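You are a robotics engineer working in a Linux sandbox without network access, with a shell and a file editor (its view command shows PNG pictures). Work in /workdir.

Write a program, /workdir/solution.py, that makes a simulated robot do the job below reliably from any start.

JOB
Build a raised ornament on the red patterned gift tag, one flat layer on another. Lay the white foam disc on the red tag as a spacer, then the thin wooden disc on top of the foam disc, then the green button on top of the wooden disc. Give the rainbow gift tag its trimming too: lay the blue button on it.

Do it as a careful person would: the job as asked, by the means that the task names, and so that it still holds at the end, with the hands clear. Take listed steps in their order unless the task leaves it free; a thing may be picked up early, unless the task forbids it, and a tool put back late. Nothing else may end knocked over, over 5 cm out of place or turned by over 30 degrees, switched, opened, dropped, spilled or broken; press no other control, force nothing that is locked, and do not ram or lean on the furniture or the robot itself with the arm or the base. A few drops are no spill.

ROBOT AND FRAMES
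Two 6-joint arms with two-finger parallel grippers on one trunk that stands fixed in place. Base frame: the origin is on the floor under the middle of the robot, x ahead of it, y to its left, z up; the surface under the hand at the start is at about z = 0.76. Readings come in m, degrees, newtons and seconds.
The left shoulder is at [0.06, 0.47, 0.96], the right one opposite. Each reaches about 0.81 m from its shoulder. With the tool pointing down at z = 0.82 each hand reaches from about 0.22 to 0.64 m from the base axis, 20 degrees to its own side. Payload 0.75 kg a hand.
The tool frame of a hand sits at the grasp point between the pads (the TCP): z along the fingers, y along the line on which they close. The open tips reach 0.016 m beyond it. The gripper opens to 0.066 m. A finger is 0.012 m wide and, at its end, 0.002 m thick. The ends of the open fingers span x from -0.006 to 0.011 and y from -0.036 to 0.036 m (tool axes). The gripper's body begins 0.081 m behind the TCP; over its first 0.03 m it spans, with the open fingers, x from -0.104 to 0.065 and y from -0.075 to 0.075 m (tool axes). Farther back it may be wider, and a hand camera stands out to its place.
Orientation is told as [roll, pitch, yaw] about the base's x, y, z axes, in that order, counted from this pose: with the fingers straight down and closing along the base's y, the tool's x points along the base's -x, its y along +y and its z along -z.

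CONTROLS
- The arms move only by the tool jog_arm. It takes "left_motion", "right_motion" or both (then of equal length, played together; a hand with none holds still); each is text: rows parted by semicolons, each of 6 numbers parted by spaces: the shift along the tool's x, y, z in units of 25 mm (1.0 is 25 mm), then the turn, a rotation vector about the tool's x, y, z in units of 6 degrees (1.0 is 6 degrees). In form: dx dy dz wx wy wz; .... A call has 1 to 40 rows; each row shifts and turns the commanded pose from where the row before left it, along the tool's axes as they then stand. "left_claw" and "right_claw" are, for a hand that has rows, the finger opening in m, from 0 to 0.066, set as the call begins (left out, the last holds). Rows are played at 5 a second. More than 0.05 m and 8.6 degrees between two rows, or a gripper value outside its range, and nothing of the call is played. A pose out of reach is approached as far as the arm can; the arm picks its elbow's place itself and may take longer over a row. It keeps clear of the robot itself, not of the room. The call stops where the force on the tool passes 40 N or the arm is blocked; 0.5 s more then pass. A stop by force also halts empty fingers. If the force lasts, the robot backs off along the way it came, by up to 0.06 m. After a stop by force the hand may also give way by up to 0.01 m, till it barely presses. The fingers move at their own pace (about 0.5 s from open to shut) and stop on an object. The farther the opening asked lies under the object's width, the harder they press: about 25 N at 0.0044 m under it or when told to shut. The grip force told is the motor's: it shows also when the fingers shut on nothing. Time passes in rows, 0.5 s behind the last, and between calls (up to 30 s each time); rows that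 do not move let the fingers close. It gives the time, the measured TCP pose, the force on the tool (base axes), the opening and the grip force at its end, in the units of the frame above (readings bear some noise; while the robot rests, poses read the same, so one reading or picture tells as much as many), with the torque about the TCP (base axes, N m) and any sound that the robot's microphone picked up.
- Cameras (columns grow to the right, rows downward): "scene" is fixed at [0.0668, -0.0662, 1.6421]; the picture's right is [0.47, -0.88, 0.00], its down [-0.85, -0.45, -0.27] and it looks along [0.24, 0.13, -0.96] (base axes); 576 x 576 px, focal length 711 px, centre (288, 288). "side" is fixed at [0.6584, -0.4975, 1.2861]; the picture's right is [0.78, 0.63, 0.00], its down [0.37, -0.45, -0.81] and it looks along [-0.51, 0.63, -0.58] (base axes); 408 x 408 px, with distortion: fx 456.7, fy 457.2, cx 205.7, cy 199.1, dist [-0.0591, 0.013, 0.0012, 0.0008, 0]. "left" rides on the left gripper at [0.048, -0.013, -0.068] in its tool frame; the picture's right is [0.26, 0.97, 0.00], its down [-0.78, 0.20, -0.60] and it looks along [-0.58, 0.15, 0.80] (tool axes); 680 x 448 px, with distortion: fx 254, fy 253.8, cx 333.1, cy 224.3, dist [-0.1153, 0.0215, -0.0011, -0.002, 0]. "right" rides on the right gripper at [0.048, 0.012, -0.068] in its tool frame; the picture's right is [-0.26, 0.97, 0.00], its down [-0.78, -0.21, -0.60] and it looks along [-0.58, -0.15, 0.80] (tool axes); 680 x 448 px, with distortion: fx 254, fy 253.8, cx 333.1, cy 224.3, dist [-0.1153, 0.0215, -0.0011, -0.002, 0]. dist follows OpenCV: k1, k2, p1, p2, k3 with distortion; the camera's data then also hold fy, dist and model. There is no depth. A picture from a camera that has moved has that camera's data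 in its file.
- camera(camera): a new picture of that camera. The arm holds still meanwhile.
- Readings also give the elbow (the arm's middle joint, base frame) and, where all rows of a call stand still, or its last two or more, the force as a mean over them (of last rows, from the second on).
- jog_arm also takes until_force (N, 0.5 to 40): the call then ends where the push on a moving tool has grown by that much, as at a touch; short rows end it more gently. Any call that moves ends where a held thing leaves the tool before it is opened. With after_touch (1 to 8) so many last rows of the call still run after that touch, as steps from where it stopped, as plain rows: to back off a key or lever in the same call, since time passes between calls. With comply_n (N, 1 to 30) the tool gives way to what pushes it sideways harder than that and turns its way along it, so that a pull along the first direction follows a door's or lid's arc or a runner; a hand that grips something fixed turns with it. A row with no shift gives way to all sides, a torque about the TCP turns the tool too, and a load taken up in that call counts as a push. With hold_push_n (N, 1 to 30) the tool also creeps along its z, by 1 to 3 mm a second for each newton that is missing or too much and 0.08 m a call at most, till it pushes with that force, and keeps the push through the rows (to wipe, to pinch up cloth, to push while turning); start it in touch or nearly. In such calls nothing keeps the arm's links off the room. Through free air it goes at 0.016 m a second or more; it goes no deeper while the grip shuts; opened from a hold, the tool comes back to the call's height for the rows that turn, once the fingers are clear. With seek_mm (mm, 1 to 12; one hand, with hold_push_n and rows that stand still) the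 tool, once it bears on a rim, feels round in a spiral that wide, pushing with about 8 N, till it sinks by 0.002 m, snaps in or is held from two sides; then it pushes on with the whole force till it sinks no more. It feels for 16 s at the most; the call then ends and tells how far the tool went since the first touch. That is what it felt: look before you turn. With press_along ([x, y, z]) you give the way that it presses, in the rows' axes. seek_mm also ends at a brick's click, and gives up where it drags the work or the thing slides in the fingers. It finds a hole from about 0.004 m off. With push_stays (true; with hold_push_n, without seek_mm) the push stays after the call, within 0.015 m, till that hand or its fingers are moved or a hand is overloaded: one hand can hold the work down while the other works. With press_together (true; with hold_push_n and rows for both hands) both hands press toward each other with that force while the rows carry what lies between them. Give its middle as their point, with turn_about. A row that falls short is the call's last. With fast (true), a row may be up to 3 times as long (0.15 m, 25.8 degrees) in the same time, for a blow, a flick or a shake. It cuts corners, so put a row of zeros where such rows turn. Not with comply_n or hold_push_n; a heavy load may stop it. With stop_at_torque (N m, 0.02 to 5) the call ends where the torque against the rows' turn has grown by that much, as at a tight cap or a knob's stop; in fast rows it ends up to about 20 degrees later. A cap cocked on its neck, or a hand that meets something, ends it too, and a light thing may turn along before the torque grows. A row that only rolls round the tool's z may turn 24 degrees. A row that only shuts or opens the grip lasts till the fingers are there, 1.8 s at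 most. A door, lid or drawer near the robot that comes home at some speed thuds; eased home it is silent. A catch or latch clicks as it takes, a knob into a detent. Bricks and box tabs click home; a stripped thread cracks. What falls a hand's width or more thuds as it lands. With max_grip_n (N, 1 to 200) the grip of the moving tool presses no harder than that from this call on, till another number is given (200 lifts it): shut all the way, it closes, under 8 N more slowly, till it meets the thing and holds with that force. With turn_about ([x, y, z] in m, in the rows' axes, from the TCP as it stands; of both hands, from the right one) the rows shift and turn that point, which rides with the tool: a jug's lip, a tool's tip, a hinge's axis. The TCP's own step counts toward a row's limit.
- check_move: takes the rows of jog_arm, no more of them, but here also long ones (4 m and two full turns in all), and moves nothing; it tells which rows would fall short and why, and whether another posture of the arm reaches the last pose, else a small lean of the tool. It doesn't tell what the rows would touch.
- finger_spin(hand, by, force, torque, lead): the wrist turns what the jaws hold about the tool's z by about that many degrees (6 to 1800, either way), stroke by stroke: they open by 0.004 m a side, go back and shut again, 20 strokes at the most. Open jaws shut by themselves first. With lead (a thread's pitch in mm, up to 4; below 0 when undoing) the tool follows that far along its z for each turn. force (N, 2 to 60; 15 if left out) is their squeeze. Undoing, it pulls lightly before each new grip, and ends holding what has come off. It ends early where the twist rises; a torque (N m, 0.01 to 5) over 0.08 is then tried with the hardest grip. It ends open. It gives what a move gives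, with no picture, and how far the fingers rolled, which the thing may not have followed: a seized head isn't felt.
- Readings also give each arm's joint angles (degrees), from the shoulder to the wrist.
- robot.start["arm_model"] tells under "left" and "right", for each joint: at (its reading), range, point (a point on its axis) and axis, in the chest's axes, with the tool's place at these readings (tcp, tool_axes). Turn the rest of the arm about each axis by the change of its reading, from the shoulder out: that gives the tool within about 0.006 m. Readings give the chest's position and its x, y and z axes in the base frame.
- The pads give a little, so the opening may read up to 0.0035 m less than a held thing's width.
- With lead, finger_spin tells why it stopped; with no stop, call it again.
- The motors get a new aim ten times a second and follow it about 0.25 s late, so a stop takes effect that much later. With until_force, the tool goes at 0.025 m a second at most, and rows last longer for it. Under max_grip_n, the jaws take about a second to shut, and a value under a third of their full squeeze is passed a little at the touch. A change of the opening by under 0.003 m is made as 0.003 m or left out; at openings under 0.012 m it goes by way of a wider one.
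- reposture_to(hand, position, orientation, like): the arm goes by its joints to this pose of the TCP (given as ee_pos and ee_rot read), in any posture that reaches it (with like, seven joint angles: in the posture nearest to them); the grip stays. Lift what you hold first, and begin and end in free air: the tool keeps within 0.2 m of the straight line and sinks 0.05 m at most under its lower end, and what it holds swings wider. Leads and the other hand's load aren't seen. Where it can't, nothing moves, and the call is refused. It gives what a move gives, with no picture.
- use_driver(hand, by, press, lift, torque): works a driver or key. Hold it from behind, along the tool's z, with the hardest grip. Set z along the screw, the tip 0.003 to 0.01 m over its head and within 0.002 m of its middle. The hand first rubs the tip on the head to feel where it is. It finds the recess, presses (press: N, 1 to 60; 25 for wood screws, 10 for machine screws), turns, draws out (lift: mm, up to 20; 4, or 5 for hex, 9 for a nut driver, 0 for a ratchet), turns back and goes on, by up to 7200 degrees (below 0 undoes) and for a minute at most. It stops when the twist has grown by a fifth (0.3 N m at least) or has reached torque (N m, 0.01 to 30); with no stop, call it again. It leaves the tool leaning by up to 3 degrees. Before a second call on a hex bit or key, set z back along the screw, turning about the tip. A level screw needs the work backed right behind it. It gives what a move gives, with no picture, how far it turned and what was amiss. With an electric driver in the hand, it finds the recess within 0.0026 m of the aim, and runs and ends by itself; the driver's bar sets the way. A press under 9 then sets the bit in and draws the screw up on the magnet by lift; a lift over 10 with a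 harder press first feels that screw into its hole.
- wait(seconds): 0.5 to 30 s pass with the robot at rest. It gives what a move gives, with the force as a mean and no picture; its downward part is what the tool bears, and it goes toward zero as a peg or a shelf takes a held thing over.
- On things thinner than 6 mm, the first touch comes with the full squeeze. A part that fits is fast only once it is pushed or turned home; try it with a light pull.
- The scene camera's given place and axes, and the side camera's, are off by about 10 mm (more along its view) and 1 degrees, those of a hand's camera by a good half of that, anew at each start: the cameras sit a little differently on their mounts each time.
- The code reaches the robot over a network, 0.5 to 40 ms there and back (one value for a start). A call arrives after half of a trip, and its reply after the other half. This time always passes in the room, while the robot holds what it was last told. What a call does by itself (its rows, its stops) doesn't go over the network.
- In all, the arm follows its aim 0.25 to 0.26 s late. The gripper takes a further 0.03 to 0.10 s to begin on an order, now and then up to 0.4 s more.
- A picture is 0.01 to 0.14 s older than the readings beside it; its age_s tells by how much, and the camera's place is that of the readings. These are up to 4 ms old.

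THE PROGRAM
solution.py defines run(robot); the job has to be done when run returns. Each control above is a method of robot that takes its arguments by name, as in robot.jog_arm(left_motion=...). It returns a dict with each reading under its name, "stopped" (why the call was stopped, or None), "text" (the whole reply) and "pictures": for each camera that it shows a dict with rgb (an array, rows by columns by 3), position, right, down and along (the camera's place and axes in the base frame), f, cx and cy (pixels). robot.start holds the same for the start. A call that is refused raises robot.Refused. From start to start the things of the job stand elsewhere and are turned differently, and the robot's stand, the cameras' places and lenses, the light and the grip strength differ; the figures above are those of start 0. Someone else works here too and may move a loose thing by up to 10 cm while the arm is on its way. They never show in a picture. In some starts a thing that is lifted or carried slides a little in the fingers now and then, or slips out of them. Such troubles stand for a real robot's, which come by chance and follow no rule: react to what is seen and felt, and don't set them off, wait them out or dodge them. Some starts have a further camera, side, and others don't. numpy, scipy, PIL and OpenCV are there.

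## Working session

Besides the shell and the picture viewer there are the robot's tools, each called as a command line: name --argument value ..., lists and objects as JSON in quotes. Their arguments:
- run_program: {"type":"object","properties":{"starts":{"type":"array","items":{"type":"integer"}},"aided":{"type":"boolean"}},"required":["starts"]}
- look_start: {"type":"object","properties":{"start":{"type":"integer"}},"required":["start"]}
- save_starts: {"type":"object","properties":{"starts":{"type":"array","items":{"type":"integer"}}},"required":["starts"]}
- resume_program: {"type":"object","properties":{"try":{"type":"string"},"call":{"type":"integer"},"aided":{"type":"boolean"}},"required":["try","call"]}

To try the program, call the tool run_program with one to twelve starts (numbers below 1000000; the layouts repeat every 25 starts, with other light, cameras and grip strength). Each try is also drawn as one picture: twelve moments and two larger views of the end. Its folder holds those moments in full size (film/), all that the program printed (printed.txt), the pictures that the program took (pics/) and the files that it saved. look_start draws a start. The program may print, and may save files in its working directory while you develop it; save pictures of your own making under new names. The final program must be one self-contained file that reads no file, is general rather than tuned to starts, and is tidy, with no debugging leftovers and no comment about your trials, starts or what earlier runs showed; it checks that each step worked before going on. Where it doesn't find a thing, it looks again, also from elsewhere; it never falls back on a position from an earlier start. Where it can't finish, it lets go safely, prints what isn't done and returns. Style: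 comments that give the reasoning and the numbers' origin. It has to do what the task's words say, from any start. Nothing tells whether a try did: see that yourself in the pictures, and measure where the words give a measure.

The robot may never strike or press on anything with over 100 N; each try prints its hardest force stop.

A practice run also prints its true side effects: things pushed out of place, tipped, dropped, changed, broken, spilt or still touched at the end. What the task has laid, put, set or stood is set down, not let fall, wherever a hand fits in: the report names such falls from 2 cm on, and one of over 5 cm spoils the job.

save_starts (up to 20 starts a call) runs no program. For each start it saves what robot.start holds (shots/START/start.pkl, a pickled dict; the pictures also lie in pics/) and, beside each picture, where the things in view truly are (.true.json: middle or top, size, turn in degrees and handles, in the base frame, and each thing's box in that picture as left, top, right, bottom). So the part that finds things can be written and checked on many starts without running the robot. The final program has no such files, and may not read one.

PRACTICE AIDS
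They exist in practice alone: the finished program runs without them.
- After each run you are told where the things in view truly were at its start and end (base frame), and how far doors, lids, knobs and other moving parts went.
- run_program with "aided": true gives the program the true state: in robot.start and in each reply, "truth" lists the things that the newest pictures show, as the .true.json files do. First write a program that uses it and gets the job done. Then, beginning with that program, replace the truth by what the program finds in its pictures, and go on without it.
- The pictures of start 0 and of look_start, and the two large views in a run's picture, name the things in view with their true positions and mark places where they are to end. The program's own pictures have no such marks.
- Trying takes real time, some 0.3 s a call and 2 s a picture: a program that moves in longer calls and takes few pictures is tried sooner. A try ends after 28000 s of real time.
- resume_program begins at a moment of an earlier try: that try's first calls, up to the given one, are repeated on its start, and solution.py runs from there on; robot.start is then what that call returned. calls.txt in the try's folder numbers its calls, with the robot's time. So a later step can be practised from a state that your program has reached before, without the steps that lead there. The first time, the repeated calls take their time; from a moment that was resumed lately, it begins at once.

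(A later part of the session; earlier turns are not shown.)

run_program --starts '[8609,14114,30015,30116,30217,30318,30419,30520,30621,30722,30823,30924]' --aided true

```text
start 8609: the program ran to its end; ended at 291 s after 174 calls; force stops 0; side effects: none; picture: runs/028_start8609/film.png
truly, at the start (base frame, m): spare dauber foam middle [0.404, -0.002, 0.763], turned -83.0 degrees; red gift tag middle [0.28, -0.07, 0.76], turned 69.0 degrees; wooden disc middle [0.462, 0.026, 0.762], turned -99.0 degrees; green button middle [0.429, -0.122, 0.761], turned -144.0 degrees; blue button middle [0.429, 0.182, 0.761], turned 20.0 degrees; rainbow gift tag middle [0.286, 0.106, 0.761], turned 154.0 degrees; green blank tag middle [0.555, 0.412, 0.76], turned -96.0 degrees; blue blank tag middle [0.56, 0.488, 0.76], turned -85.0 degrees; cream blank tag middle [0.7, 0.292, 0.76], turned -94.0 degrees; white blank tag middle [0.705, 0.218, 0.76], turned -87.0 degrees; brown blank tag middle [0.708, 0.368, 0.76], turned -88.0 degrees; pink ink pad lid middle [0.685, 0.46, 0.774], turned -86.0 degrees; pink ink pad middle [0.685, 0.46, 0.767], turned -86.0 degrees; clear mounting tape middle [0.726, 0.149, 0.765], turned -90.0 degrees; gem picker pen middle [0.561, -0.31, 0.765], turned 83.0 degrees; blue ink pad lid middle [0.69, 0.545, 0.774], turned -95.0 degrees
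truly, at the end (base frame, m): spare dauber foam middle [0.282, -0.076, 0.764], turned -90.0 degrees; red gift tag middle [0.28, -0.07, 0.76], turned 69.0 degrees; wooden disc middle [0.281, -0.077, 0.769], turned -119.0 degrees; green button middle [0.279, -0.079, 0.773], turned -128.0 degrees; blue button middle [0.285, 0.107, 0.764], turned 0.0 degrees; rainbow gift tag middle [0.286, 0.106, 0.761], turned 154.0 degrees; steel tweezers middle [0.562, -0.368, 0.764], turned 177.0 degrees; tweezer leg middle [0.571, -0.363, 0.764], turned to -0.0 degrees (shut 0.0, open 5.0); gem picker pen middle [0.561, -0.31, 0.765], turned 83.0 degrees; gold gem box lid middle [0.673, -0.425, 0.776], turned to -0.0 degrees (shut 0.0, open 150.0); gold gem box middle [0.675, -0.425, 0.768], turned -104.0 degrees; glue cap middle [0.665, -0.29, 0.77], turned -90.0 degrees; triangular gem tray middle [0.735, -0.343, 0.764], turned -78.0 degrees; silver gem box lid middle [0.743, -0.428, 0.776], turned to -0.0 degrees (shut 0.0, open 150.0); silver gem box middle [0.745, -0.428, 0.768], turned -84.0 degrees; embossing folder lid middle [0.589, -0.754, 0.798], turned to -0.0 degrees (shut 0.0, open 115.0)
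truly, parts that move: heat tool switch slides from 0 (shut) to 10 (open) mm: -0 at the start, -0 to -0 on the way, -0 at the end; tweezer leg turns from 0 (shut) to 5 (open) degrees: -0 at the start, -0 to -0 on the way, -0 at the end; gold gem box lid turns from 0 (shut) to 150 (open) degrees: -0 at the start, -0 to -0 on the way, -0 at the end; silver gem box lid turns from 0 (shut) to 150 (open) degrees: -0 at the start, -0 to -0 on the way, -0 at the end; embossing folder lid turns from 0 (shut) to 115 (open) degrees: -0 at the start, -0 to -0 on the way, -0 at the end
cpu 48 s

start 14114: the program ran to its end; ended at 261 s after 160 calls; force stops 0; side effects: none; picture: runs/028_start14114/film.png
truly, at the start (base frame, m): spare dauber foam middle [0.428, -0.082, 0.763], turned -25.0 degrees; red gift tag middle [0.376, -0.007, 0.76], turned 102.0 degrees; wooden disc middle [0.47, -0.004, 0.762], turned -62.0 degrees; green button middle [0.408, -0.166, 0.761], turned -103.0 degrees; blue button middle [0.477, 0.08, 0.761], turned -161.0 degrees; rainbow gift tag middle [0.404, 0.162, 0.761], turned -107.0 degrees; gem picker pen middle [0.611, -0.31, 0.765], turned 83.0 degrees; green blank tag middle [0.605, 0.412, 0.76], turned -96.0 degrees; tweezer leg middle [0.621, -0.363, 0.764], turned to -0.0 degrees (shut 0.0, open 5.0); steel tweezers middle [0.612, -0.368, 0.764], turned 177.0 degrees; glue cap middle [0.715, -0.29, 0.77], turned -90.0 degrees; blue blank tag middle [0.61, 0.488, 0.76], turned -85.0 degrees; craft mat middle [0.715, -0.05, 0.761], turned -90.0 degrees; white blank tag middle [0.755, 0.218, 0.76], turned -87.0 degrees; cream blank tag middle [0.75, 0.292, 0.76], turned -94.0 degrees; craft glue bottle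 middle [0.774, -0.08, 0.774], turned -90.0 degrees
truly, at the end (base frame, m): spare dauber foam middle [0.378, -0.006, 0.764], turned -12.0 degrees; red gift tag middle [0.376, -0.007, 0.76], turned 102.0 degrees; wooden disc middle [0.379, -0.007, 0.769], turned -69.0 degrees; green button middle [0.379, -0.008, 0.773], turned -88.0 degrees; blue button middle [0.403, 0.163, 0.764], turned -158.0 degrees; rainbow gift tag middle [0.404, 0.162, 0.761], turned -107.0 degrees; green blank tag middle [0.605, 0.412, 0.76], turned -96.0 degrees; steel tweezers middle [0.612, -0.368, 0.764], turned 177.0 degrees; tweezer leg middle [0.621, -0.363, 0.764], turned to -0.0 degrees (shut 0.0, open 5.0); gem picker pen middle [0.611, -0.31, 0.765], turned 83.0 degrees; gold gem box lid middle [0.723, -0.425, 0.776], turned to -0.0 degrees (shut 0.0, open 150.0); gold gem box middle [0.725, -0.425, 0.768], turned -104.0 degrees; glue cap middle [0.715, -0.29, 0.77], turned -90.0 degrees; brown blank tag middle [0.758, 0.368, 0.76], turned -88.0 degrees
truly, parts that move: tweezer leg turns from 0 (shut) to 5 (open) degrees: -0 at the start, -0 to -0 on the way, -0 at the end; gold gem box lid turns from 0 (shut) to 150 (open) degrees: -0 at the start, -0 to -0 on the way, -0 at the end
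cpu 45 s

start 30015: the program ran to its end; ended at 289 s after 187 calls; force stops 0; side effects: none; picture: runs/028_start30015/film.png
truly, at the start (base frame, m): spare dauber foam middle [0.339, -0.08, 0.763], turned 95.0 degrees; red gift tag middle [0.38, -0.02, 0.76], turned -90.0 degrees; wooden disc middle [0.465, 0.054, 0.762], turned 41.0 degrees; green button middle [0.368, -0.121, 0.761], turned 116.0 degrees; blue button middle [0.391, 0.155, 0.761], turned 34.0 degrees; rainbow gift tag middle [0.364, 0.083, 0.761], turned -11.0 degrees; gem picker pen middle [0.562, -0.259, 0.765], turned 83.0 degrees; tweezer leg middle [0.571, -0.313, 0.764], turned to -0.0 degrees (shut 0.0, open 5.0); steel tweezers middle [0.562, -0.317, 0.764], turned 177.0 degrees; glue cap middle [0.665, -0.24, 0.77], turned -90.0 degrees; craft mat middle [0.665, 0.0, 0.761], turned -90.0 degrees; gold glitter word middle [0.72, -0.15, 0.763], turned -90.0 degrees; craft glue bottle middle [0.724, -0.03, 0.774], turned -90.0 degrees; gold gem box lid middle [0.673, -0.375, 0.776], turned to -0.0 degrees (shut 0.0, open 150.0); gold gem box middle [0.675, -0.375, 0.768], turned -104.0 degrees; triangular gem tray middle [0.735, -0.293, 0.764], turned -78.0 degrees
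truly, at the end (base frame, m): spare dauber foam middle [0.38, -0.02, 0.764], turned 90.0 degrees; red gift tag middle [0.38, -0.02, 0.76], turned -90.0 degrees; wooden disc middle [0.379, -0.019, 0.769], turned 30.0 degrees; green button middle [0.379, -0.02, 0.773], turned 125.0 degrees; blue button middle [0.363, 0.084, 0.764], turned 25.0 degrees; rainbow gift tag middle [0.364, 0.083, 0.761], turned -11.0 degrees; steel tweezers middle [0.562, -0.317, 0.764], turned 177.0 degrees; tweezer leg middle [0.571, -0.313, 0.764], turned to -0.0 degrees (shut 0.0, open 5.0); gem picker pen middle [0.562, -0.259, 0.765], turned 83.0 degrees; gold gem box lid middle [0.673, -0.375, 0.776], turned to -0.0 degrees (shut 0.0, open 150.0); gold gem box middle [0.675, -0.375, 0.768], turned -104.0 degrees; embossing folder lid middle [0.589, -0.704, 0.798], turned to -0.0 degrees (shut 0.0, open 115.0); press bed middle [0.59, -0.705, 0.791], slid to 0.0 (shut 0.0, open 0.21); glue cap middle [0.665, -0.24, 0.77], turned -90.0 degrees; white blank tag middle [0.705, 0.268, 0.76], turned -87.0 degrees; silver gem box lid middle [0.743, -0.378, 0.776], turned to -0.0 degrees (shut 0.0, open 150.0)
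truly, parts that move: tweezer leg turns from 0 (shut) to 5 (open) degrees: -0 at the start, -0 to -0 on the way, -0 at the end; gold gem box lid turns from 0 (shut) to 150 (open) degrees: -0 at the start, -0 to -0 on the way, -0 at the end; embossing folder lid turns from 0 (shut) to 115 (open) degrees: -0 at the start, -0 to -0 on the way, -0 at the end; press bed slides from 0 (shut) to 210 (open) mm: 0 at the start, 0 to 0 on the way, 0 at the end; silver gem box lid turns from 0 (shut) to 150 (open) degrees: -0 at the start, -0 to -0 on the way, -0 at the end
cpu 41 s

start 30116: the program ran to its end; ended at 333 s after 217 calls; force stops 0; side effects: none; picture: runs/028_start30116/film.png
truly, at the start (base frame, m): spare dauber foam middle [0.393, -0.097, 0.763], turned 109.0 degrees; red gift tag middle [0.25, 0.02, 0.76], turned -88.0 degrees; wooden disc middle [0.46, 0.055, 0.762], turned 48.0 degrees; green button middle [0.331, -0.094, 0.761], turned -41.0 degrees; blue button middle [0.423, 0.209, 0.761], turned 165.0 degrees; rainbow gift tag middle [0.358, 0.123, 0.761], turned -10.0 degrees; gem picker pen middle [0.562, -0.259, 0.765], turned 83.0 degrees; green blank tag middle [0.555, 0.462, 0.76], turned -96.0 degrees; white blank tag middle [0.705, 0.268, 0.76], turned -87.0 degrees; tweezer leg middle [0.571, -0.313, 0.764], turned to -0.0 degrees (shut 0.0, open 5.0); steel tweezers middle [0.562, -0.317, 0.764], turned 177.0 degrees; clear mounting tape middle [0.726, 0.199, 0.765], turned -90.0 degrees; cream blank tag middle [0.7, 0.342, 0.76], turned -94.0 degrees; vellum backing middle [0.72, 0.11, 0.762], turned -90.0 degrees; craft mat middle [0.665, 0.0, 0.761], turned -90.0 degrees; glue cap middle [0.665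, -0.24, 0.77], turned -90.0 degrees
truly, at the end (base frame, m): spare dauber foam middle [0.247, 0.015, 0.764], turned 133.0 degrees; red gift tag middle [0.25, 0.02, 0.76], turned -88.0 degrees; wooden disc middle [0.248, 0.015, 0.769], turned 26.0 degrees; green button middle [0.247, 0.015, 0.773], turned -43.0 degrees; blue button middle [0.358, 0.123, 0.764], turned 150.0 degrees; rainbow gift tag middle [0.358, 0.123, 0.761], turned -10.0 degrees; steel tweezers middle [0.562, -0.317, 0.764], turned 177.0 degrees; tweezer leg middle [0.571, -0.313, 0.764], turned to -0.0 degrees (shut 0.0, open 5.0); gem picker pen middle [0.562, -0.259, 0.765], turned 83.0 degrees; gold gem box lid middle [0.673, -0.375, 0.776], turned to -0.0 degrees (shut 0.0, open 150.0); gold gem box middle [0.675, -0.375, 0.768], turned -104.0 degrees; embossing folder lid middle [0.589, -0.704, 0.798], turned to -0.0 degrees (shut 0.0, open 115.0); press bed middle [0.59, -0.705, 0.791], slid to 0.0 (shut 0.0, open 0.21); cream blank tag middle [0.7, 0.342, 0.76], turned -94.0 degrees; glue cap middle [0.665, -0.24, 0.77], turned -90.0 degrees; white blank tag middle [0.705, 0.268, 0.76], turned -87.0 degrees
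truly, parts that move: tweezer leg turns from 0 (shut) to 5 (open) degrees: -0 at the start, -0 to -0 on the way, -0 at the end; heat tool switch slides from 0 (shut) to 10 (open) mm: -0 at the start, -0 to -0 on the way, -0 at the end; gold gem box lid turns from 0 (shut) to 150 (open) degrees: -0 at the start, -0 to -0 on the way, -0 at the end; embossing folder lid turns from 0 (shut) to 115 (open) degrees: -0 at the start, -0 to -0 on the way, -0 at the end; press bed slides from 0 (shut) to 210 (open) mm: 0 at the start, 0 to 0 on the way, 0 at the end; silver gem box lid turns from 0 (shut) to 150 (open) degrees: -0 at the start, -0 to -0 on the way, -0 at the end
cpu 45 s

start 30217: the program ran to its end; ended at 297 s after 190 calls; force stops 0; side effects: none; picture: runs/028_start30217/film.png
truly, at the start (base frame, m): spare dauber foam middle [0.443, -0.056, 0.763], turned -60.0 degrees; red gift tag middle [0.333, -0.112, 0.76], turned -158.0 degrees; wooden disc middle [0.433, -0.17, 0.762], turned -2.0 degrees; green button middle [0.381, -0.207, 0.761], turned -118.0 degrees; blue button middle [0.443, 0.098, 0.761], turned 122.0 degrees; rainbow gift tag middle [0.328, 0.072, 0.761], turned 98.0 degrees; green blank tag middle [0.605, 0.362, 0.76], turned -96.0 degrees; gem picker pen middle [0.611, -0.36, 0.765], turned 83.0 degrees; tweezer leg middle [0.621, -0.413, 0.764], turned to -0.0 degrees (shut 0.0, open 5.0); steel tweezers middle [0.612, -0.418, 0.764], turned 177.0 degrees; blue blank tag middle [0.61, 0.438, 0.76], turned -85.0 degrees; white blank tag middle [0.755, 0.168, 0.76], turned -87.0 degrees; cream blank tag middle [0.75, 0.242, 0.76], turned -94.0 degrees; glue cap middle [0.715, -0.34, 0.77], turned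 -90.0 degrees; clear mounting tape middle [0.776, 0.099, 0.765], turned -90.0 degrees; brown blank tag middle [0.758, 0.318, 0.76], turned -88.0 degrees
truly, at the end (base frame, m): spare dauber foam middle [0.335, -0.113, 0.764], turned -60.0 degrees; red gift tag middle [0.333, -0.112, 0.76], turned -158.0 degrees; wooden disc middle [0.335, -0.114, 0.769], turned 13.0 degrees; green button middle [0.334, -0.115, 0.773], turned -107.0 degrees; blue button middle [0.331, 0.071, 0.764], turned 108.0 degrees; rainbow gift tag middle [0.328, 0.072, 0.761], turned 98.0 degrees; steel tweezers middle [0.612, -0.418, 0.764], turned 177.0 degrees; gem picker pen middle [0.611, -0.36, 0.765], turned 83.0 degrees; tweezer leg middle [0.621, -0.413, 0.764], turned to -0.0 degrees (shut 0.0, open 5.0); gold gem box lid middle [0.723, -0.475, 0.776], turned to -0.0 degrees (shut 0.0, open 150.0); glue cap middle [0.715, -0.34, 0.77], turned -90.0 degrees; gold gem box middle [0.725, -0.475, 0.768], turned -104.0 degrees
truly, parts that move: tweezer leg turns from 0 (shut) to 5 (open) degrees: -0 at the start, -0 to -0 on the way, -0 at the end; gold gem box lid turns from 0 (shut) to 150 (open) degrees: -0 at the start, -0 to -0 on the way, -0 at the end
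  240 #150 p28 STOPPED stopped in row 7 (left hand): the held thing left the tool; the commanded pose is now the measured one
239.5 A move failed: stopped in row 7 (left hand): the held thing left the tool; the commanded pose is now the measured one.
cpu 46 s

start 30318: the program ran to its end; ended at 262 s after 172 calls; force stops 0; side effects: none; picture: runs/028_start30318/film.png
truly, at the start (base frame, m): spare dauber foam middle [0.464, -0.089, 0.763], turned -5.0 degrees; red gift tag middle [0.335, -0.14, 0.76], turned -56.0 degrees; wooden disc middle [0.371, -0.036, 0.762], turned -72.0 degrees; green button middle [0.404, -0.046, 0.761], turned -93.0 degrees; blue button middle [0.404, 0.031, 0.761], turned -27.0 degrees; rainbow gift tag middle [0.363, 0.135, 0.761], turned -6.0 degrees; gem picker pen middle [0.561, -0.31, 0.765], turned 83.0 degrees; tweezer leg middle [0.571, -0.363, 0.764], turned to -0.0 degrees (shut 0.0, open 5.0); steel tweezers middle [0.562, -0.368, 0.764], turned 177.0 degrees; glue cap middle [0.665, -0.29, 0.77], turned -90.0 degrees; craft mat middle [0.665, -0.05, 0.761], turned -90.0 degrees; gold glitter word middle [0.72, -0.2, 0.763], turned -90.0 degrees; craft glue bottle middle [0.724, -0.08, 0.774], turned -90.0 degrees; gold gem box lid middle [0.673, -0.425, 0.776], turned to -0.0 degrees (shut 0.0, open 150.0); gold gem box middle [0.675, -0.425, 0.768], turned -104.0 degrees; triangular gem tray middle [0.735, -0.343, 0.764], turned -78.0 degrees
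truly, at the end (base frame, m): spare dauber foam middle [0.335, -0.143, 0.764], turned -2.0 degrees; red gift tag middle [0.335, -0.14, 0.76], turned -56.0 degrees; wooden disc middle [0.336, -0.142, 0.769], turned -77.0 degrees; green button middle [0.336, -0.144, 0.773], turned -93.0 degrees; blue button middle [0.362, 0.137, 0.764], turned -24.0 degrees; rainbow gift tag middle [0.363, 0.135, 0.761], turned -6.0 degrees; steel tweezers middle [0.562, -0.368, 0.764], turned 177.0 degrees; tweezer leg middle [0.571, -0.363, 0.764], turned to -0.0 degrees (shut 0.0, open 5.0); gem picker pen middle [0.561, -0.31, 0.765], turned 83.0 degrees; gold gem box lid middle [0.673, -0.425, 0.776], turned to -0.0 degrees (shut 0.0, open 150.0); gold gem box middle [0.675, -0.425, 0.768], turned -104.0 degrees; glue cap middle [0.665, -0.29, 0.77], turned -90.0 degrees; brown blank tag middle [0.708, 0.368, 0.76], turned -88.0 degrees; cream blank tag middle [0.7, 0.292, 0.76], turned -94.0 degrees; triangular gem tray middle [0.735, -0.343, 0.764], turned -78.0 degrees; silver gem box lid middle [0.743, -0.428, 0.776], turned to -0.0 degrees (shut 0.0, open 150.0)
truly, parts that move: tweezer leg turns from 0 (shut) to 5 (open) degrees: -0 at the start, -0 to -0 on the way, -0 at the end; gold gem box lid turns from 0 (shut) to 150 (open) degrees: -0 at the start, -0 to -0 on the way, -0 at the end; silver gem box lid turns from 0 (shut) to 150 (open) degrees: -0 at the start, -0 to -0 on the way, -0 at the end
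cpu 41 s

start 30419: the program ran to its end; ended at 262 s after 160 calls; force stops 0; side effects: none; picture: runs/028_start30419/film.png
truly, at the start (base frame, m): spare dauber foam middle [0.442, -0.15, 0.763], turned 23.0 degrees; red gift tag middle [0.318, 0.008, 0.76], turned 4.0 degrees; wooden disc middle [0.441, -0.077, 0.762], turned 33.0 degrees; green button middle [0.497, 0.044, 0.761], turned -83.0 degrees; blue button middle [0.444, 0.056, 0.761], turned -34.0 degrees; rainbow gift tag middle [0.457, 0.197, 0.761], turned 176.0 degrees; gem picker pen middle [0.611, -0.26, 0.765], turned 83.0 degrees; tweezer leg middle [0.621, -0.313, 0.764], turned to -0.0 degrees (shut 0.0, open 5.0); steel tweezers middle [0.612, -0.318, 0.764], turned 177.0 degrees
truly, at the end (base frame, m): spare dauber foam middle [0.319, 0.007, 0.764], turned 41.0 degrees; red gift tag middle [0.318, 0.008, 0.76], turned 5.0 degrees; wooden disc middle [0.319, 0.007, 0.769], turned 49.0 degrees; green button middle [0.319, 0.008, 0.773], turned -103.0 degrees; blue button middle [0.456, 0.199, 0.764], turned -21.0 degrees; rainbow gift tag middle [0.457, 0.197, 0.761], turned 176.0 degrees; green blank tag middle [0.605, 0.462, 0.76], turned -96.0 degrees; steel tweezers middle [0.612, -0.318, 0.764], turned 177.0 degrees; tweezer leg middle [0.621, -0.313, 0.764], turned to -0.0 degrees (shut 0.0, open 5.0); gem picker pen middle [0.611, -0.26, 0.765], turned 83.0 degrees; gold gem box lid middle [0.723, -0.375, 0.776], turned to -0.0 degrees (shut 0.0, open 150.0); gold gem box middle [0.725, -0.375, 0.768], turned -104.0 degrees; embossing folder lid middle [0.639, -0.704, 0.798], turned to -0.0 degrees (shut 0.0, open 115.0); pink ink pad lid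 middle [0.735, 0.51, 0.774], turned -86.0 degrees; press bed middle [0.64, -0.705, 0.791], slid to 0.0 (shut 0.0, open 0.21); pink ink pad middle [0.735, 0.51, 0.767], turned -86.0 degrees
truly, parts that move: tweezer leg turns from 0 (shut) to 5 (open) degrees: -0 at the start, -0 to -0 on the way, -0 at the end; gold gem box lid turns from 0 (shut) to 150 (open) degrees: -0 at the start, -0 to -0 on the way, -0 at the end; embossing folder lid turns from 0 (shut) to 115 (open) degrees: -0 at the start, -0 to -0 on the way, -0 at the end; press bed slides from 0 (shut) to 210 (open) mm: 0 at the start, 0 to 0 on the way, 0 at the end
cpu 43 s

start 30520: the program ran to its end; ended at 407 s after 260 calls; force stops 0; side effects: none; picture: runs/028_start30520/film.png
truly, at the start (base frame, m): spare dauber foam middle [0.463, 0.048, 0.763], turned -166.0 degrees; red gift tag middle [0.337, -0.095, 0.76], turned -148.0 degrees; wooden disc middle [0.465, 0.158, 0.762], turned 22.0 degrees; green button middle [0.435, -0.108, 0.761], turned -97.0 degrees; blue button middle [0.389, 0.166, 0.761], turned -32.0 degrees; rainbow gift tag middle [0.295, 0.124, 0.761], turned 36.0 degrees; gem picker pen middle [0.562, -0.259, 0.765], turned 83.0 degrees; green blank tag middle [0.555, 0.462, 0.76], turned -96.0 degrees; white blank tag middle [0.705, 0.268, 0.76], turned -87.0 degrees; clear mounting tape middle [0.726, 0.199, 0.765], turned -90.0 degrees; cream blank tag middle [0.7, 0.342, 0.76], turned -94.0 degrees; craft mat middle [0.665, 0.0, 0.761], turned -90.0 degrees; tweezer leg middle [0.571, -0.313, 0.764], turned to -0.0 degrees (shut 0.0, open 5.0); vellum backing middle [0.72, 0.11, 0.762], turned -90.0 degrees; steel tweezers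 middle [0.562, -0.317, 0.764], turned 177.0 degrees; glue cap middle [0.665, -0.24, 0.77], turned -90.0 degrees
truly, at the end (base frame, m): spare dauber foam middle [0.33, -0.099, 0.764], turned 179.0 degrees; red gift tag middle [0.337, -0.097, 0.76], turned -148.0 degrees; wooden disc middle [0.329, -0.099, 0.769], turned 4.0 degrees; green button middle [0.329, -0.101, 0.773], turned -23.0 degrees; blue button middle [0.294, 0.127, 0.764], turned -42.0 degrees; rainbow gift tag middle [0.295, 0.124, 0.761], turned 36.0 degrees; steel tweezers middle [0.562, -0.317, 0.764], turned 177.0 degrees; tweezer leg middle [0.571, -0.313, 0.764], turned to -0.0 degrees (shut 0.0, open 5.0); gem picker pen middle [0.562, -0.259, 0.765], turned 83.0 degrees; gold gem box lid middle [0.673, -0.375, 0.776], turned to -0.0 degrees (shut 0.0, open 150.0); gold gem box middle [0.675, -0.375, 0.768], turned -104.0 degrees; embossing folder lid middle [0.589, -0.704, 0.798], turned to -0.0 degrees (shut 0.0, open 115.0); press bed middle [0.59, -0.705, 0.791], slid to 0.0 (shut 0.0, open 0.21); cream blank tag middle [0.7, 0.342, 0.76], turned -94.0 degrees; glue cap middle [0.665, -0.24, 0.77], turned -90.0 degrees; white blank tag middle [0.705, 0.268, 0.76], turned -87.0 degrees
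truly, parts that move: tweezer leg turns from 0 (shut) to 5 (open) degrees: -0 at the start, -0 to -0 on the way, -0 at the end; heat tool switch slides from 0 (shut) to 10 (open) mm: -0 at the start, -0 to -0 on the way, -0 at the end; gold gem box lid turns from 0 (shut) to 150 (open) degrees: -0 at the start, -0 to -0 on the way, -0 at the end; embossing folder lid turns from 0 (shut) to 115 (open) degrees: -0 at the start, -0 to -0 on the way, -0 at the end; press bed slides from 0 (shut) to 210 (open) mm: 0 at the start, 0 to 0 on the way, 0 at the end; silver gem box lid turns from 0 (shut) to 150 (open) degrees: -0 at the start, -0 to -0 on the way, -0 at the end
  220 #127 p24 STOPPED stopped in row 10 (right hand): the held thing left the tool; the commanded pose is now the measured one
220.2 A move failed: stopped in row 10 (right hand): the held thing left the tool; the commanded pose is now the measured one.
cpu 55 s

start 30621: the program ran to its end; ended at 296 s after 194 calls; force stops 0; side effects: none; picture: runs/028_start30621/film.png
truly, at the start (base frame, m): spare dauber foam middle [0.426, -0.068, 0.763], turned 80.0 degrees; red gift tag middle [0.298, 0.036, 0.76], turned -133.0 degrees; wooden disc middle [0.429, 0.101, 0.762], turned -80.0 degrees; green button middle [0.463, -0.134, 0.761], turned -106.0 degrees; blue button middle [0.393, 0.243, 0.761], turned 96.0 degrees; rainbow gift tag middle [0.394, 0.178, 0.761], turned 78.0 degrees; gem picker pen middle [0.561, -0.21, 0.765], turned 83.0 degrees; tweezer leg middle [0.571, -0.263, 0.764], turned to -0.0 degrees (shut 0.0, open 5.0); steel tweezers middle [0.562, -0.268, 0.764], turned 177.0 degrees; glue cap middle [0.665, -0.19, 0.77], turned -90.0 degrees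; craft mat middle [0.665, 0.05, 0.761], turned -90.0 degrees; gold glitter word middle [0.72, -0.1, 0.763], turned -90.0 degrees; craft glue bottle middle [0.724, 0.02, 0.774], turned -90.0 degrees; gold gem box lid middle [0.673, -0.325, 0.776], turned to -0.0 degrees (shut 0.0, open 150.0); gold gem box middle [0.675, -0.325, 0.768], turned -104.0 degrees; triangular gem tray middle [0.735, -0.243, 0.764], turned -78.0 degrees
truly, at the end (base frame, m): spare dauber foam middle [0.298, 0.037, 0.764], turned 102.0 degrees; red gift tag middle [0.298, 0.036, 0.76], turned -133.0 degrees; wooden disc middle [0.297, 0.036, 0.769], turned -96.0 degrees; green button middle [0.298, 0.036, 0.773], turned -80.0 degrees; blue button middle [0.393, 0.178, 0.764], turned 89.0 degrees; rainbow gift tag middle [0.394, 0.178, 0.761], turned 78.0 degrees; green blank tag middle [0.555, 0.512, 0.76], turned -96.0 degrees; blue blank tag middle [0.56, 0.588, 0.76], turned -85.0 degrees; gem picker pen middle [0.561, -0.21, 0.765], turned 83.0 degrees; embossing folder lid middle [0.589, -0.654, 0.798], turned to -0.0 degrees (shut 0.0, open 115.0); press bed middle [0.59, -0.655, 0.791], slid to 0.0 (shut 0.0, open 0.21); gold gem box lid middle [0.673, -0.325, 0.776], turned to -0.0 degrees (shut 0.0, open 150.0); gold gem box middle [0.675, -0.325, 0.768], turned -104.0 degrees; cream blank tag middle [0.7, 0.392, 0.76], turned -94.0 degrees; brown blank tag middle [0.708, 0.468, 0.76], turned -88.0 degrees; white blank tag middle [0.705, 0.318, 0.76], turned -87.0 degrees
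truly, parts that move: tweezer leg turns from 0 (shut) to 5 (open) degrees: -0 at the start, -0 to -0 on the way, -0 at the end; gold gem box lid turns from 0 (shut) to 150 (open) degrees: -0 at the start, -0 to -0 on the way, -0 at the end; embossing folder lid turns from 0 (shut) to 115 (open) degrees: -0 at the start, -0 to -0 on the way, -0 at the end; press bed slides from 0 (shut) to 210 (open) mm: 0 at the start, 0 to 0 on the way, 0 at the end; silver gem box lid turns from 0 (shut) to 150 (open) degrees: -0 at the start, -0 to -0 on the way, -0 at the end; hole punch lever turns from 0 (shut) to 21 (open) degrees: -0 at the start, -0 to -0 on the way, -0 at the end
cpu 48 s

start 30722: the program ran to its end; ended at 294 s after 189 calls; force stops 0; side effects: none; picture: runs/028_start30722/film.png
truly, at the start (base frame, m): spare dauber foam middle [0.447, -0.126, 0.763], turned -134.0 degrees; red gift tag middle [0.416, -0.043, 0.76], turned -103.0 degrees; wooden disc middle [0.503, 0.049, 0.762], turned -79.0 degrees; green button middle [0.5, -0.073, 0.761], turned -103.0 degrees; blue button middle [0.497, 0.195, 0.761], turned 171.0 degrees; rainbow gift tag middle [0.312, 0.126, 0.761], turned 75.0 degrees; green blank tag middle [0.605, 0.462, 0.76], turned -96.0 degrees; gem picker pen middle [0.612, -0.259, 0.765], turned 83.0 degrees; white blank tag middle [0.755, 0.268, 0.76], turned -87.0 degrees; cream blank tag middle [0.75, 0.342, 0.76], turned -94.0 degrees; clear mounting tape middle [0.776, 0.199, 0.765], turned -90.0 degrees; tweezer leg middle [0.621, -0.313, 0.764], turned to -0.0 degrees (shut 0.0, open 5.0); blue blank tag middle [0.61, 0.538, 0.76], turned -85.0 degrees; steel tweezers middle [0.612, -0.317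, 0.764], turned 177.0 degrees; craft mat middle [0.715, 0.0, 0.761], turned -90.0 degrees; vellum backing middle [0.77, 0.11, 0.762], turned -90.0 degrees
truly, at the end (base frame, m): spare dauber foam middle [0.417, -0.043, 0.764], turned -122.0 degrees; red gift tag middle [0.416, -0.043, 0.76], turned -103.0 degrees; wooden disc middle [0.419, -0.043, 0.769], turned -90.0 degrees; green button middle [0.419, -0.045, 0.773], turned -95.0 degrees; blue button middle [0.312, 0.126, 0.764], turned 148.0 degrees; rainbow gift tag middle [0.312, 0.126, 0.761], turned 75.0 degrees; green blank tag middle [0.605, 0.462, 0.76], turned -96.0 degrees; blue blank tag middle [0.61, 0.538, 0.76], turned -85.0 degrees; steel tweezers middle [0.612, -0.317, 0.764], turned 177.0 degrees; tweezer leg middle [0.621, -0.313, 0.764], turned to -0.0 degrees (shut 0.0, open 5.0); gem picker pen middle [0.612, -0.259, 0.765], turned 83.0 degrees; gold gem box lid middle [0.723, -0.375, 0.776], turned to -0.0 degrees (shut 0.0, open 150.0); gold gem box middle [0.725, -0.375, 0.768], turned -104.0 degrees; embossing folder lid middle [0.639, -0.704, 0.798], turned to -0.0 degrees (shut 0.0, open 115.0); press bed middle [0.64, -0.705, 0.791], slid to 0.0 (shut 0.0, open 0.21); pink ink pad lid middle [0.735, 0.51, 0.774], turned -86.0 degrees
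truly, parts that move: tweezer leg turns from 0 (shut) to 5 (open) degrees: -0 at the start, -0 to -0 on the way, -0 at the end; gold gem box lid turns from 0 (shut) to 150 (open) degrees: -0 at the start, -0 to -0 on the way, -0 at the end; embossing folder lid turns from 0 (shut) to 115 (open) degrees: -0 at the start, -0 to -0 on the way, -0 at the end; press bed slides from 0 (shut) to 210 (open) mm: 0 at the start, 0 to 0 on the way, 0 at the end
cpu 43 s

start 30823: the program ran to its end; ended at 271 s after 175 calls; force stops 0; side effects: none; picture: runs/028_start30823/film.png
truly, at the start (base frame, m): spare dauber foam middle [0.501, -0.118, 0.763], turned 6.0 degrees; red gift tag middle [0.369, -0.123, 0.76], turned -73.0 degrees; wooden disc middle [0.417, -0.033, 0.762], turned -138.0 degrees; green button middle [0.482, -0.214, 0.761], turned -97.0 degrees; blue button middle [0.396, 0.116, 0.761], turned -81.0 degrees; rainbow gift tag middle [0.45, 0.235, 0.761], turned -30.0 degrees; gem picker pen middle [0.611, -0.26, 0.765], turned 83.0 degrees; tweezer leg middle [0.621, -0.313, 0.764], turned to -0.0 degrees (shut 0.0, open 5.0); steel tweezers middle [0.612, -0.318, 0.764], turned 177.0 degrees; glue cap middle [0.715, -0.24, 0.77], turned -90.0 degrees; craft mat middle [0.715, 0.0, 0.761], turned -90.0 degrees; gold glitter word middle [0.77, -0.15, 0.763], turned -90.0 degrees; gold gem box lid middle [0.723, -0.375, 0.776], turned to -0.0 degrees (shut 0.0, open 150.0)
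truly, at the end (base frame, m): spare dauber foam middle [0.372, -0.123, 0.764], turned 10.0 degrees; red gift tag middle [0.369, -0.123, 0.76], turned -73.0 degrees; wooden disc middle [0.371, -0.124, 0.769], turned -141.0 degrees; green button middle [0.37, -0.125, 0.773], turned -80.0 degrees; blue button middle [0.449, 0.237, 0.764], turned -67.0 degrees; rainbow gift tag middle [0.45, 0.235, 0.761], turned -30.0 degrees; green blank tag middle [0.605, 0.462, 0.76], turned -96.0 degrees; blue blank tag middle [0.61, 0.538, 0.76], turned -85.0 degrees; steel tweezers middle [0.612, -0.318, 0.764], turned 177.0 degrees; tweezer leg middle [0.621, -0.313, 0.764], turned to -0.0 degrees (shut 0.0, open 5.0); gem picker pen middle [0.611, -0.26, 0.765], turned 83.0 degrees; gold gem box lid middle [0.723, -0.375, 0.776], turned to -0.0 degrees (shut 0.0, open 150.0); gold gem box middle [0.725, -0.375, 0.768], turned -104.0 degrees; embossing folder lid middle [0.639, -0.704, 0.798], turned to -0.0 degrees (shut 0.0, open 115.0); pink ink pad lid middle [0.735, 0.51, 0.774], turned -86.0 degrees; press bed middle [0.64, -0.705, 0.791], slid to 0.0 (shut 0.0, open 0.21)
truly, parts that move: tweezer leg turns from 0 (shut) to 5 (open) degrees: -0 at the start, -0 to -0 on the way, -0 at the end; gold gem box lid turns from 0 (shut) to 150 (open) degrees: -0 at the start, -0 to -0 on the way, -0 at the end; embossing folder lid turns from 0 (shut) to 115 (open) degrees: -0 at the start, -0 to -0 on the way, -0 at the end; press bed slides from 0 (shut) to 210 (open) mm: 0 at the start, 0 to 0 on the way, 0 at the end
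cpu 45 s

start 30924: the program ran to its end; ended at 262 s after 167 calls; force stops 0; side effects: none; picture: runs/028_start30924/film.png
truly, at the start (base frame, m): spare dauber foam middle [0.451, -0.097, 0.763], turned -131.0 degrees; red gift tag middle [0.314, -0.071, 0.76], turned 89.0 degrees; wooden disc middle [0.423, -0.037, 0.762], turned 14.0 degrees; green button middle [0.39, -0.071, 0.761], turned 7.0 degrees; blue button middle [0.459, 0.192, 0.761], turned -101.0 degrees; rainbow gift tag middle [0.346, 0.198, 0.761], turned -121.0 degrees; gem picker pen middle [0.562, -0.209, 0.765], turned 83.0 degrees; tweezer leg middle [0.571, -0.263, 0.764], turned to -0.0 degrees (shut 0.0, open 5.0); steel tweezers middle [0.562, -0.267, 0.764], turned 177.0 degrees; glue cap middle [0.665, -0.19, 0.77], turned -90.0 degrees; craft mat middle [0.665, 0.05, 0.761], turned -90.0 degrees; craft glue bottle middle [0.724, 0.02, 0.774], turned -90.0 degrees
truly, at the end (base frame, m): spare dauber foam middle [0.316, -0.071, 0.764], turned -113.0 degrees; red gift tag middle [0.315, -0.071, 0.76], turned 89.0 degrees; wooden disc middle [0.316, -0.072, 0.769], turned 21.0 degrees; green button middle [0.315, -0.073, 0.773], turned 70.0 degrees; blue button middle [0.347, 0.202, 0.764], turned -110.0 degrees; rainbow gift tag middle [0.346, 0.198, 0.761], turned -121.0 degrees; steel tweezers middle [0.562, -0.267, 0.764], turned 177.0 degrees; tweezer leg middle [0.571, -0.263, 0.764], turned to -0.0 degrees (shut 0.0, open 5.0); gem picker pen middle [0.562, -0.209, 0.765], turned 83.0 degrees; embossing folder lid middle [0.589, -0.654, 0.798], turned to -0.0 degrees (shut 0.0, open 115.0); press bed middle [0.59, -0.655, 0.791], slid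 to 0.0 (shut 0.0, open 0.21); gold gem box lid middle [0.673, -0.325, 0.776], turned to -0.0 degrees (shut 0.0, open 150.0); gold gem box middle [0.675, -0.325, 0.768], turned -104.0 degrees; cream blank tag middle [0.7, 0.392, 0.76], turned -94.0 degrees; brown blank tag middle [0.708, 0.468, 0.76], turned -88.0 degrees; glue cap middle [0.665, -0.19, 0.77], turned -90.0 degrees
truly, parts that move: tweezer leg turns from 0 (shut) to 5 (open) degrees: -0 at the start, -0 to -0 on the way, -0 at the end; embossing folder lid turns from 0 (shut) to 115 (open) degrees: -0 at the start, -0 to -0 on the way, -0 at the end; press bed slides from 0 (shut) to 210 (open) mm: 0 at the start, 0 to 0 on the way, 0 at the end; gold gem box lid turns from 0 (shut) to 150 (open) degrees: -0 at the start, -0 to -0 on the way, -0 at the end; silver gem box lid turns from 0 (shut) to 150 (open) degrees: -0 at the start, -0 to -0 on the way, -0 at the end
cpu 43 s
```

```bash
cd /workdir; grep -h -A1 "lowered False" runs/028_*/log.txt | grep -B1 eased | cut -c1-120; echo; grep -hE "lowered|plan|LAID|TRUE|off |PRINT|grip|felt|eased" runs/028_start30520/log.txt | cut -c1-130 | sed -n 7,90p
```

```text
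  162 #92 p18 lowered False [-1.5  1.4 -0.4  0.3  0.4  0.1]
  167 #96 p18 eased 0.42 4.0 -0.3
--
  181 #106 p20 lowered False [-0.  -0.  -0.4  0.3  0.1 -0.2]
  185 #109 p20 eased 0.38 1.5 0.5
--
  230 #141 p26 lowered False [ 0.3 -0.9 -0.4 -0.6  0.1 -0.2]
  236 #145 p26 eased 0.35 4.0 0.4
--
  254 #159 p27 lowered False [-1.6 -2.7 -0.7 -0.5  0.5 -0.1]
  259 #163 p27 eased 0.69 4.0 -0.2
--
  342 #212 p38 lowered False [-0.2 -0.1 -0.3 -0.3  0.3  0. ]
  344 #214 p38 eased 0.28 -1.0 0.3
--
  206 #124 p24 lowered False [-1.6 -2.9 -0.8 -0.5  0.1 -0.2]
  212 #128 p24 eased 0.83 4.0 0.3

   41 #20 p8 plan white foam disc left 2.0 [ 12.     -46.5444 -64.1737] red gift tag
   75 #32 p10 felt True 0.17 [-1.6  0.9  0.2  0.5  0.3  0.1] bias 0.0
   80 #36 p10 eased 0.25 4.0 0.3
   83 #37 p10 grip 0.0233 [-2.2  2.8  0.6  0.8  0.6 -0.1] [ 2.6 -0.  18. ]
   90 #41 p11    TRUE foam (0.341, -0.095, 0.775) 2 -177.0
   90 #42 p12    TRUE foam (0.341, -0.095, 0.774) 2 -177.0
  105 #53 p12 lowered True [ 0.7  0.2  0.6  0.1  0.  -0.1]
  107 #55 p12 eased 0.25 -1.0 2.9
  110 #58 p13    TRUE foam (0.339, -0.097, 0.764) 0 -177.0
  110 #58 p13 LAID white foam disc [ 2.4 -2.5  0.4]
  119 #61 p14 plan wooden disc left 2.5 [ 16.     -37.7757 -64.0817] white foam disc
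  139 #75 p17 felt True 0.53 [ 0.3 -0.4  0.5  0.3 -0.2 -0.1] bias 0.17
  141 #76 p17 grip 0.0238 [-0.8 -2.1  0.3  0.1 -0.  -0.3] [ 7.4  0.  17.1]
  142 #77 p17 eased 0.25 -4.0 1.2
  149 #80 p18    TRUE wood (0.343, -0.093, 0.775) 2 -2.0
  161 #88 p18 lowered False [ 1.5  0.8  0.6  0.1 -0.3  0.1]
  161 #89 p19    TRUE wood (0.342, -0.098, 0.769) 0 -2.0
  161 #89 p19 off [2.1 1.1 0.3]
  175 #99 p19 lowered False [ 1.1  0.   1.1 -0.1  0.3  0.4]
  175 #100 p20    TRUE wood (0.34, -0.1, 0.77) 1 -2.0
  175 #100 p20 off [ 0.3 -0.3  0.8]
  178 #103 p21    TRUE wood (0.341, -0.099, 0.769) 0 -2.0
  178 #103 p21 LAID wooden disc [ 1.5 -1.8  7. ]
  187 #106 p22 plan green button right 0.0 [ 0.     44.6102 53.5184] wooden disc
  209 #120 p24 felt True -0.26 [-0.7 -0.1 -0.3  0.   0.3  0.3] bias 0.44
  210 #121 p24 grip 0.0146 [ 1.1 -2.2 -0.6 -0.1  0.1  0.2] [ 3.4  0.  15.9]
  214 #124 p24 eased 0.25 1.5 0.3
  220 #127 p24 PRINT A move failed: stopped in row 10 (right hand): the held thing left the tool; the commanded pose is now the me
  229 #132 p25    TRUE green (0.351, -0.101, 0.773) 0 -82.0
  229 #132 p25 plan green button right 23.4 [  0.     -15.7435  53.5184] wooden disc
  254 #148 p28 felt True -0.73 [-1.8 -0.6 -0.7 -0.3  0.5 -0.3] bias 0.18
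  256 #149 p28 grip 0.0134 [-1.7  0.3 -1.  -0.3  0.2 -0.3] [ 2.6  0.  15.2]
  257 #150 p28 eased 0.25 -4.0 0.3
  263 #153 p29    TRUE foam (0.334, -0.099, 0.764) 0 -180.0
  263 #153 p29    TRUE wood (0.332, -0.098, 0.769) 0 5.0
  263 #153 p29    TRUE green (0.335, -0.105, 0.795) 1 -16.0
  268 #156 p31    TRUE green (0.352, -0.103, 0.798) 2 -85.0
  277 #163 p31 lowered True [ 1.2  0.9  0.4  0.2 -0.3  0.2]
  280 #165 p31 eased 0.25 -1.0 0.8
  282 #168 p32    TRUE green (0.354, -0.101, 0.766) 35 -88.0
  289 #171 p33 plan green button right 9.0 [ 0.     -7.9363 54.3267] wooden disc
  309 #184 p35 felt True -0.7 [ 0.2 -1.  -0.7 -0.5  0.5  0.3] bias 0.18
  310 #185 p35 grip 0.0145 [ 0.6  0.4 -0.6 -0.   0.6  0.3] [ 4.7 -0.  15.6]
  313 #187 p35 eased 0.25 -1.0 0.4
  318 #190 p36    TRUE foam (0.33, -0.099, 0.764) 0 179.0
  318 #190 p36    TRUE red (0.337, -0.097, 0.76) 0 -148.0
  318 #190 p36    TRUE wood (0.329, -0.099, 0.769) 0 4.0
  318 #190 p36    TRUE green (0.336, -0.095, 0.788) 28 -25.0
  325 #196 p36 lowered False [-0.4 -1.1  1.4 -0.4  0.4 -0.2]
  325 #197 p37    TRUE green (0.331, -0.101, 0.778) 29 -25.0
  325 #197 p37 off [1.6 0.8 1.2]
  332 #203 p37 lowered False [-1.5 -1.1  1.2 -0.4  0.2  0.1]
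  332 #204 p38    TRUE green (0.327, -0.103, 0.778) 29 -25.0
  332 #204 p38 off [-3.5 -3.2  1.3]
  342 #212 p38 lowered False [-0.2 -0.1 -0.3 -0.3  0.3  0. ]
  344 #214 p38 eased 0.28 -1.0 0.3
  344 #215 p39    TRUE green (0.331, -0.1, 0.776) 29 -25.0
  344 #215 p39 off [ 1.8  2.1 -0. ]
  351 #221 p39 lowered False [ 0.1  0.2  0.3 -0.1  0.   0.1]
  353 #224 p40    TRUE green (0.329, -0.101, 0.773) 0 -23.0
  353 #224 p40 LAID green button [-0.2 -2.5  4. ]
  360 #227 p41 plan blue button left 0.0 [  0.     -43.0756 -56.2331] rainbow gift tag
  380 #239 p43 felt True -0.49 [-1.1 -0.5 -0.5 -0.2  0.4 -0.3] bias 0.17
  381 #240 p43 grip 0.0146 [ 0.1  0.2 -0.5 -0.2  0.3 -0.3] [ 4.3 -0.  15.7]
  382 #241 p43 eased 0.25 -4.0 0.8
  386 #244 p44    TRUE blue (0.297, 0.125, 0.777) 0 -43.0
  393 #251 p45 lowered True [-1.   1.1  0.1  0.2  0.2  0. ]
  397 #254 p45 eased 0.25 1.5 0.3
  400 #257 p46    TRUE blue (0.294, 0.127, 0.764) 0 -42.0
  400 #257 p46 LAID blue button [-1.1  3.   3. ]
```

```bash
cd /workdir; grep -hE "lowered|plan|LAID|TRUE|off |PRINT|grip|felt|eased" runs/028_start30116/log.txt | cut -c1-130 | sed -n 7,70p; echo; grep -h -E "sight wood|close wood" runs/028_*/log.txt | awk '{print $4,$NF}' | sort | awk '{a[$1]=a[$1]" "$2} END{for(k in a)print k,a[k]}'
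```

```text
   40 #20 p8 plan white foam disc right 0.0 [ 0.     48.3181 68.8161] red gift tag
   87 #41 p11 felt True 0.15 [-1.2 -0.7  0.2 -0.2  0.2 -0.1] bias 0.0
   92 #45 p11 eased 0.25 4.0 0.2
   96 #46 p11 grip 0.0198 [-1.  -4.1  0.8 -0.9  0.3  0.5] [ 0.4  0.  16.7]
  101 #49 p12    TRUE foam (0.25, 0.015, 0.776) 1 134.0
  114 #59 p13 lowered True [-0.6 -0.9 -0.6 -0.2  0.4 -0.2]
  119 #63 p13 eased 0.25 4.0 0.3
  122 #66 p14    TRUE foam (0.248, 0.016, 0.764) 0 133.0
  122 #66 p14 LAID white foam disc [-1.2 -3.9  0.4]
  130 #69 p15 plan wooden disc left 0.5 [  4.     -45.9925 -67.4287] white foam disc
  150 #81 p18 felt True 0.79 [-0.8  1.   0.8  0.4  0.6  0.4] bias 0.15
  151 #82 p18 grip 0.0238 [ 2.   0.1  0.9  0.  -0.1  0.5] [ 6.3 -0.  17.2]
  152 #83 p18 eased 0.25 -4.0 0.7
  161 #88 p19    TRUE wood (0.251, 0.015, 0.781) 0 27.0
  170 #96 p19 lowered False [-1.7  0.8 -0.   0.2 -0.  -0.2]
  170 #97 p20    TRUE wood (0.246, 0.017, 0.77) 0 27.0
  170 #97 p20 off [-1.5  0.6 -0.2]
  181 #106 p20 lowered False [-0.  -0.  -0.4  0.3  0.1 -0.2]
  185 #109 p20 eased 0.38 1.5 0.5
  185 #110 p21    TRUE wood (0.248, 0.016, 0.77) 0 27.0
  185 #110 p21 off [0.3 0.4 0. ]
  188 #113 p22    TRUE wood (0.248, 0.016, 0.769) 0 27.0
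  188 #113 p22 LAID wooden disc [0.  0.4 7. ]
  196 #116 p23 plan green button right 0.0 [ 0.     54.1002 68.7874] wooden disc
  213 #127 p25 felt True -0.39 [ 0.5  0.2 -0.4 -0.2 -0.1  0.1] bias 0.54
  214 #128 p25 grip 0.0149 [-0.5  0.9 -0.4 -0.1 -0.   0.2] [ 4.5 -0.  16.2]
  218 #131 p25 eased 0.25 1.5 0.3
  223 #134 p26    TRUE green (0.249, 0.013, 0.782) 1 -43.0
  230 #141 p26 lowered False [ 0.3 -0.9 -0.4 -0.6  0.1 -0.2]
  236 #145 p26 eased 0.35 4.0 0.4
  236 #146 p27    TRUE green (0.247, 0.012, 0.774) 1 -44.0
  236 #146 p27 off [-0.2 -3.2  0.2]
  254 #159 p27 lowered False [-1.6 -2.7 -0.7 -0.5  0.5 -0.1]
  259 #163 p27 eased 0.69 4.0 -0.2
  259 #164 p28    TRUE foam (0.248, 0.015, 0.764) 0 133.0
  259 #164 p28    TRUE wood (0.248, 0.015, 0.769) 0 26.0
  259 #164 p28    TRUE green (0.245, 0.012, 0.773) 1 -44.0
  259 #164 p28 off [-1.9 -3.6 -0.8]
  271 #174 p28 lowered False [-1.5 -1.7  0.  -0.3  0.4  0.3]
  271 #175 p29    TRUE foam (0.247, 0.015, 0.764) 0 133.0
  271 #175 p29    TRUE green (0.247, 0.016, 0.773) 0 -43.0
  271 #175 p29 off [-0.2  1.1 -0.2]
  274 #178 p30    TRUE green (0.247, 0.015, 0.773) 0 -43.0
  274 #178 p30 LAID green button [-0.7  0.8  4. ]
  283 #182 p31 plan blue button left 0.0 [  0.     -35.6197 -49.2721] rainbow gift tag
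  302 #194 p33 felt True 0.83 [ 0.6  0.2  0.8  0.3 -0.   0.1] bias 0.16
  304 #195 p33 grip 0.0145 [ 2.3  1.8  0.9  0.3 -0.1  0.2] [ 5.1 -0.  17.1]
  307 #198 p33 eased 0.25 1.5 0.5
  312 #201 p34    TRUE blue (0.357, 0.125, 0.78) 0 150.0
  322 #210 p35 lowered True [-0.8  0.7 -0.9  0.3  0.3  0. ]
  323 #211 p35 eased 0.25 -4.0 1.1
  326 #214 p36    TRUE blue (0.358, 0.123, 0.764) 0 150.0
  326 #214 p36 LAID blue button [ 0.6 -0.2  3. ]

close  0.63 0.68 0.69 0.74 0.75 0.76 0.78 0.79 0.8 0.8 0.86 0.91
sight  0.0 0.0 0.0 0.0 0.0 0.0 0.0 0.0 0.0 0.0 0.0 0.0 0.0 0.0 0.0 0.0 0.0 0.0 0.0 0.0 0.0 0.0 0.0 0.0 0.0 0.0 0.0 0.39 0.39 0.4 0.5 0.51 0.53 0.54 0.55 0.58 0.62 0.62 0.64 0.65 0.66 0.66 0.67 0.67 0.67 0.68 0.68 0.69 0.69 0.7 0.7 0.75 0.76 0.77 0.79 0.8 0.8 0.86 0.86 0.87 0.87 0.87 0.88 0.88 0.89 0.89 0.9 0.9 0.91 0.91 0.91 0.91 0.92 0.92 0.92 0.94 0.94 0.94 0.94 0.95 0.95 0.95 0.95 0.95 0.96 0.97 0.97 0.98 0.98 0.98 0.98 1.03 1.03
```

```bash
cd /workdir; grep -h eased runs/028_*/log.txt | awk '{print $6,$7}' | sort -k1,1n -k2,2n | awk '{a[$1]=a[$1]" "$2} END{for(k in a)print k":",a[k]}'; grep -h -B3 -A3 -E "sight wooden.* (0.39|0.4)$" runs/028_*/log.txt | cut -c1-120 | head -40
```

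```text
4.0:  -0.3 -0.2 -0.2 -0.1 0.1 0.2 0.2 0.2 0.2 0.2 0.2 0.3 0.3 0.3 0.3 0.3 0.4 0.4 0.4 0.5 0.6 0.7 1.1
1.5:  0.3 0.3 0.3 0.3 0.3 0.3 0.3 0.3 0.4 0.4 0.4 0.5 0.5 0.5 1.3
-1.0:  0.3 0.3 0.3 0.3 0.3 0.3 0.3 0.3 0.3 0.3 0.3 0.3 0.4 0.4 0.4 0.5 0.5 0.5 0.8 1.0 1.4 2.7 2.9
-4.0:  0.3 0.3 0.3 0.4 0.4 0.5 0.5 0.6 0.6 0.7 0.7 0.8 0.9 0.9 0.9 1.1 1.2 1.9 2.3 2.3 4.3
   40 #20 p8 locate rainbow gift tag [0.284 0.104 0.76 ] 245.00000000000003 1.06
   40 #20 p8 sight blue button [0.427 0.181 0.76 ] 0.98
   40 #20 p8 sight green button [ 0.426 -0.123  0.76 ] 0.84
   40 #20 p8 sight wooden disc [0.46  0.025 0.76 ] 0.4
   40 #20 p8 sight white foam disc [ 0.401 -0.002  0.76 ] 0.67
   40 #20 p8 plan white foam disc left 0.4 [  4.     -54.1592 -68.093 ] red gift tag
   63 #21 p8 near [-0.1  2.2 -5.6  1.2  0.2 -0.1] [0. 0. 0. 0. 0. 0.]
--
  119 #63 p14 locate rainbow gift tag [0.284 0.104 0.76 ] 245.00000000000003 1.06
  119 #63 p14 sight blue button [0.427 0.181 0.76 ] 0.98
  119 #63 p14 sight green button [ 0.426 -0.123  0.76 ] 0.84
  119 #63 p14 sight wooden disc [0.46  0.025 0.76 ] 0.39
  119 #63 p14 sight wooden disc [0.46  0.025 0.76 ] 0.39
  119 #63 p14 sight white foam disc [ 0.279  -0.0748  0.7604] 0.97
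  123 #64 p14 near [-1.2 -3.1  4.5 -1.  -0.6 -0.1] [-0.1 -1.  -0.   0.9  0.1 -0.7]
  123 #65 p15 look left 0.65 [0.8 5.  0.7 2.3 3.5 0.6]
```

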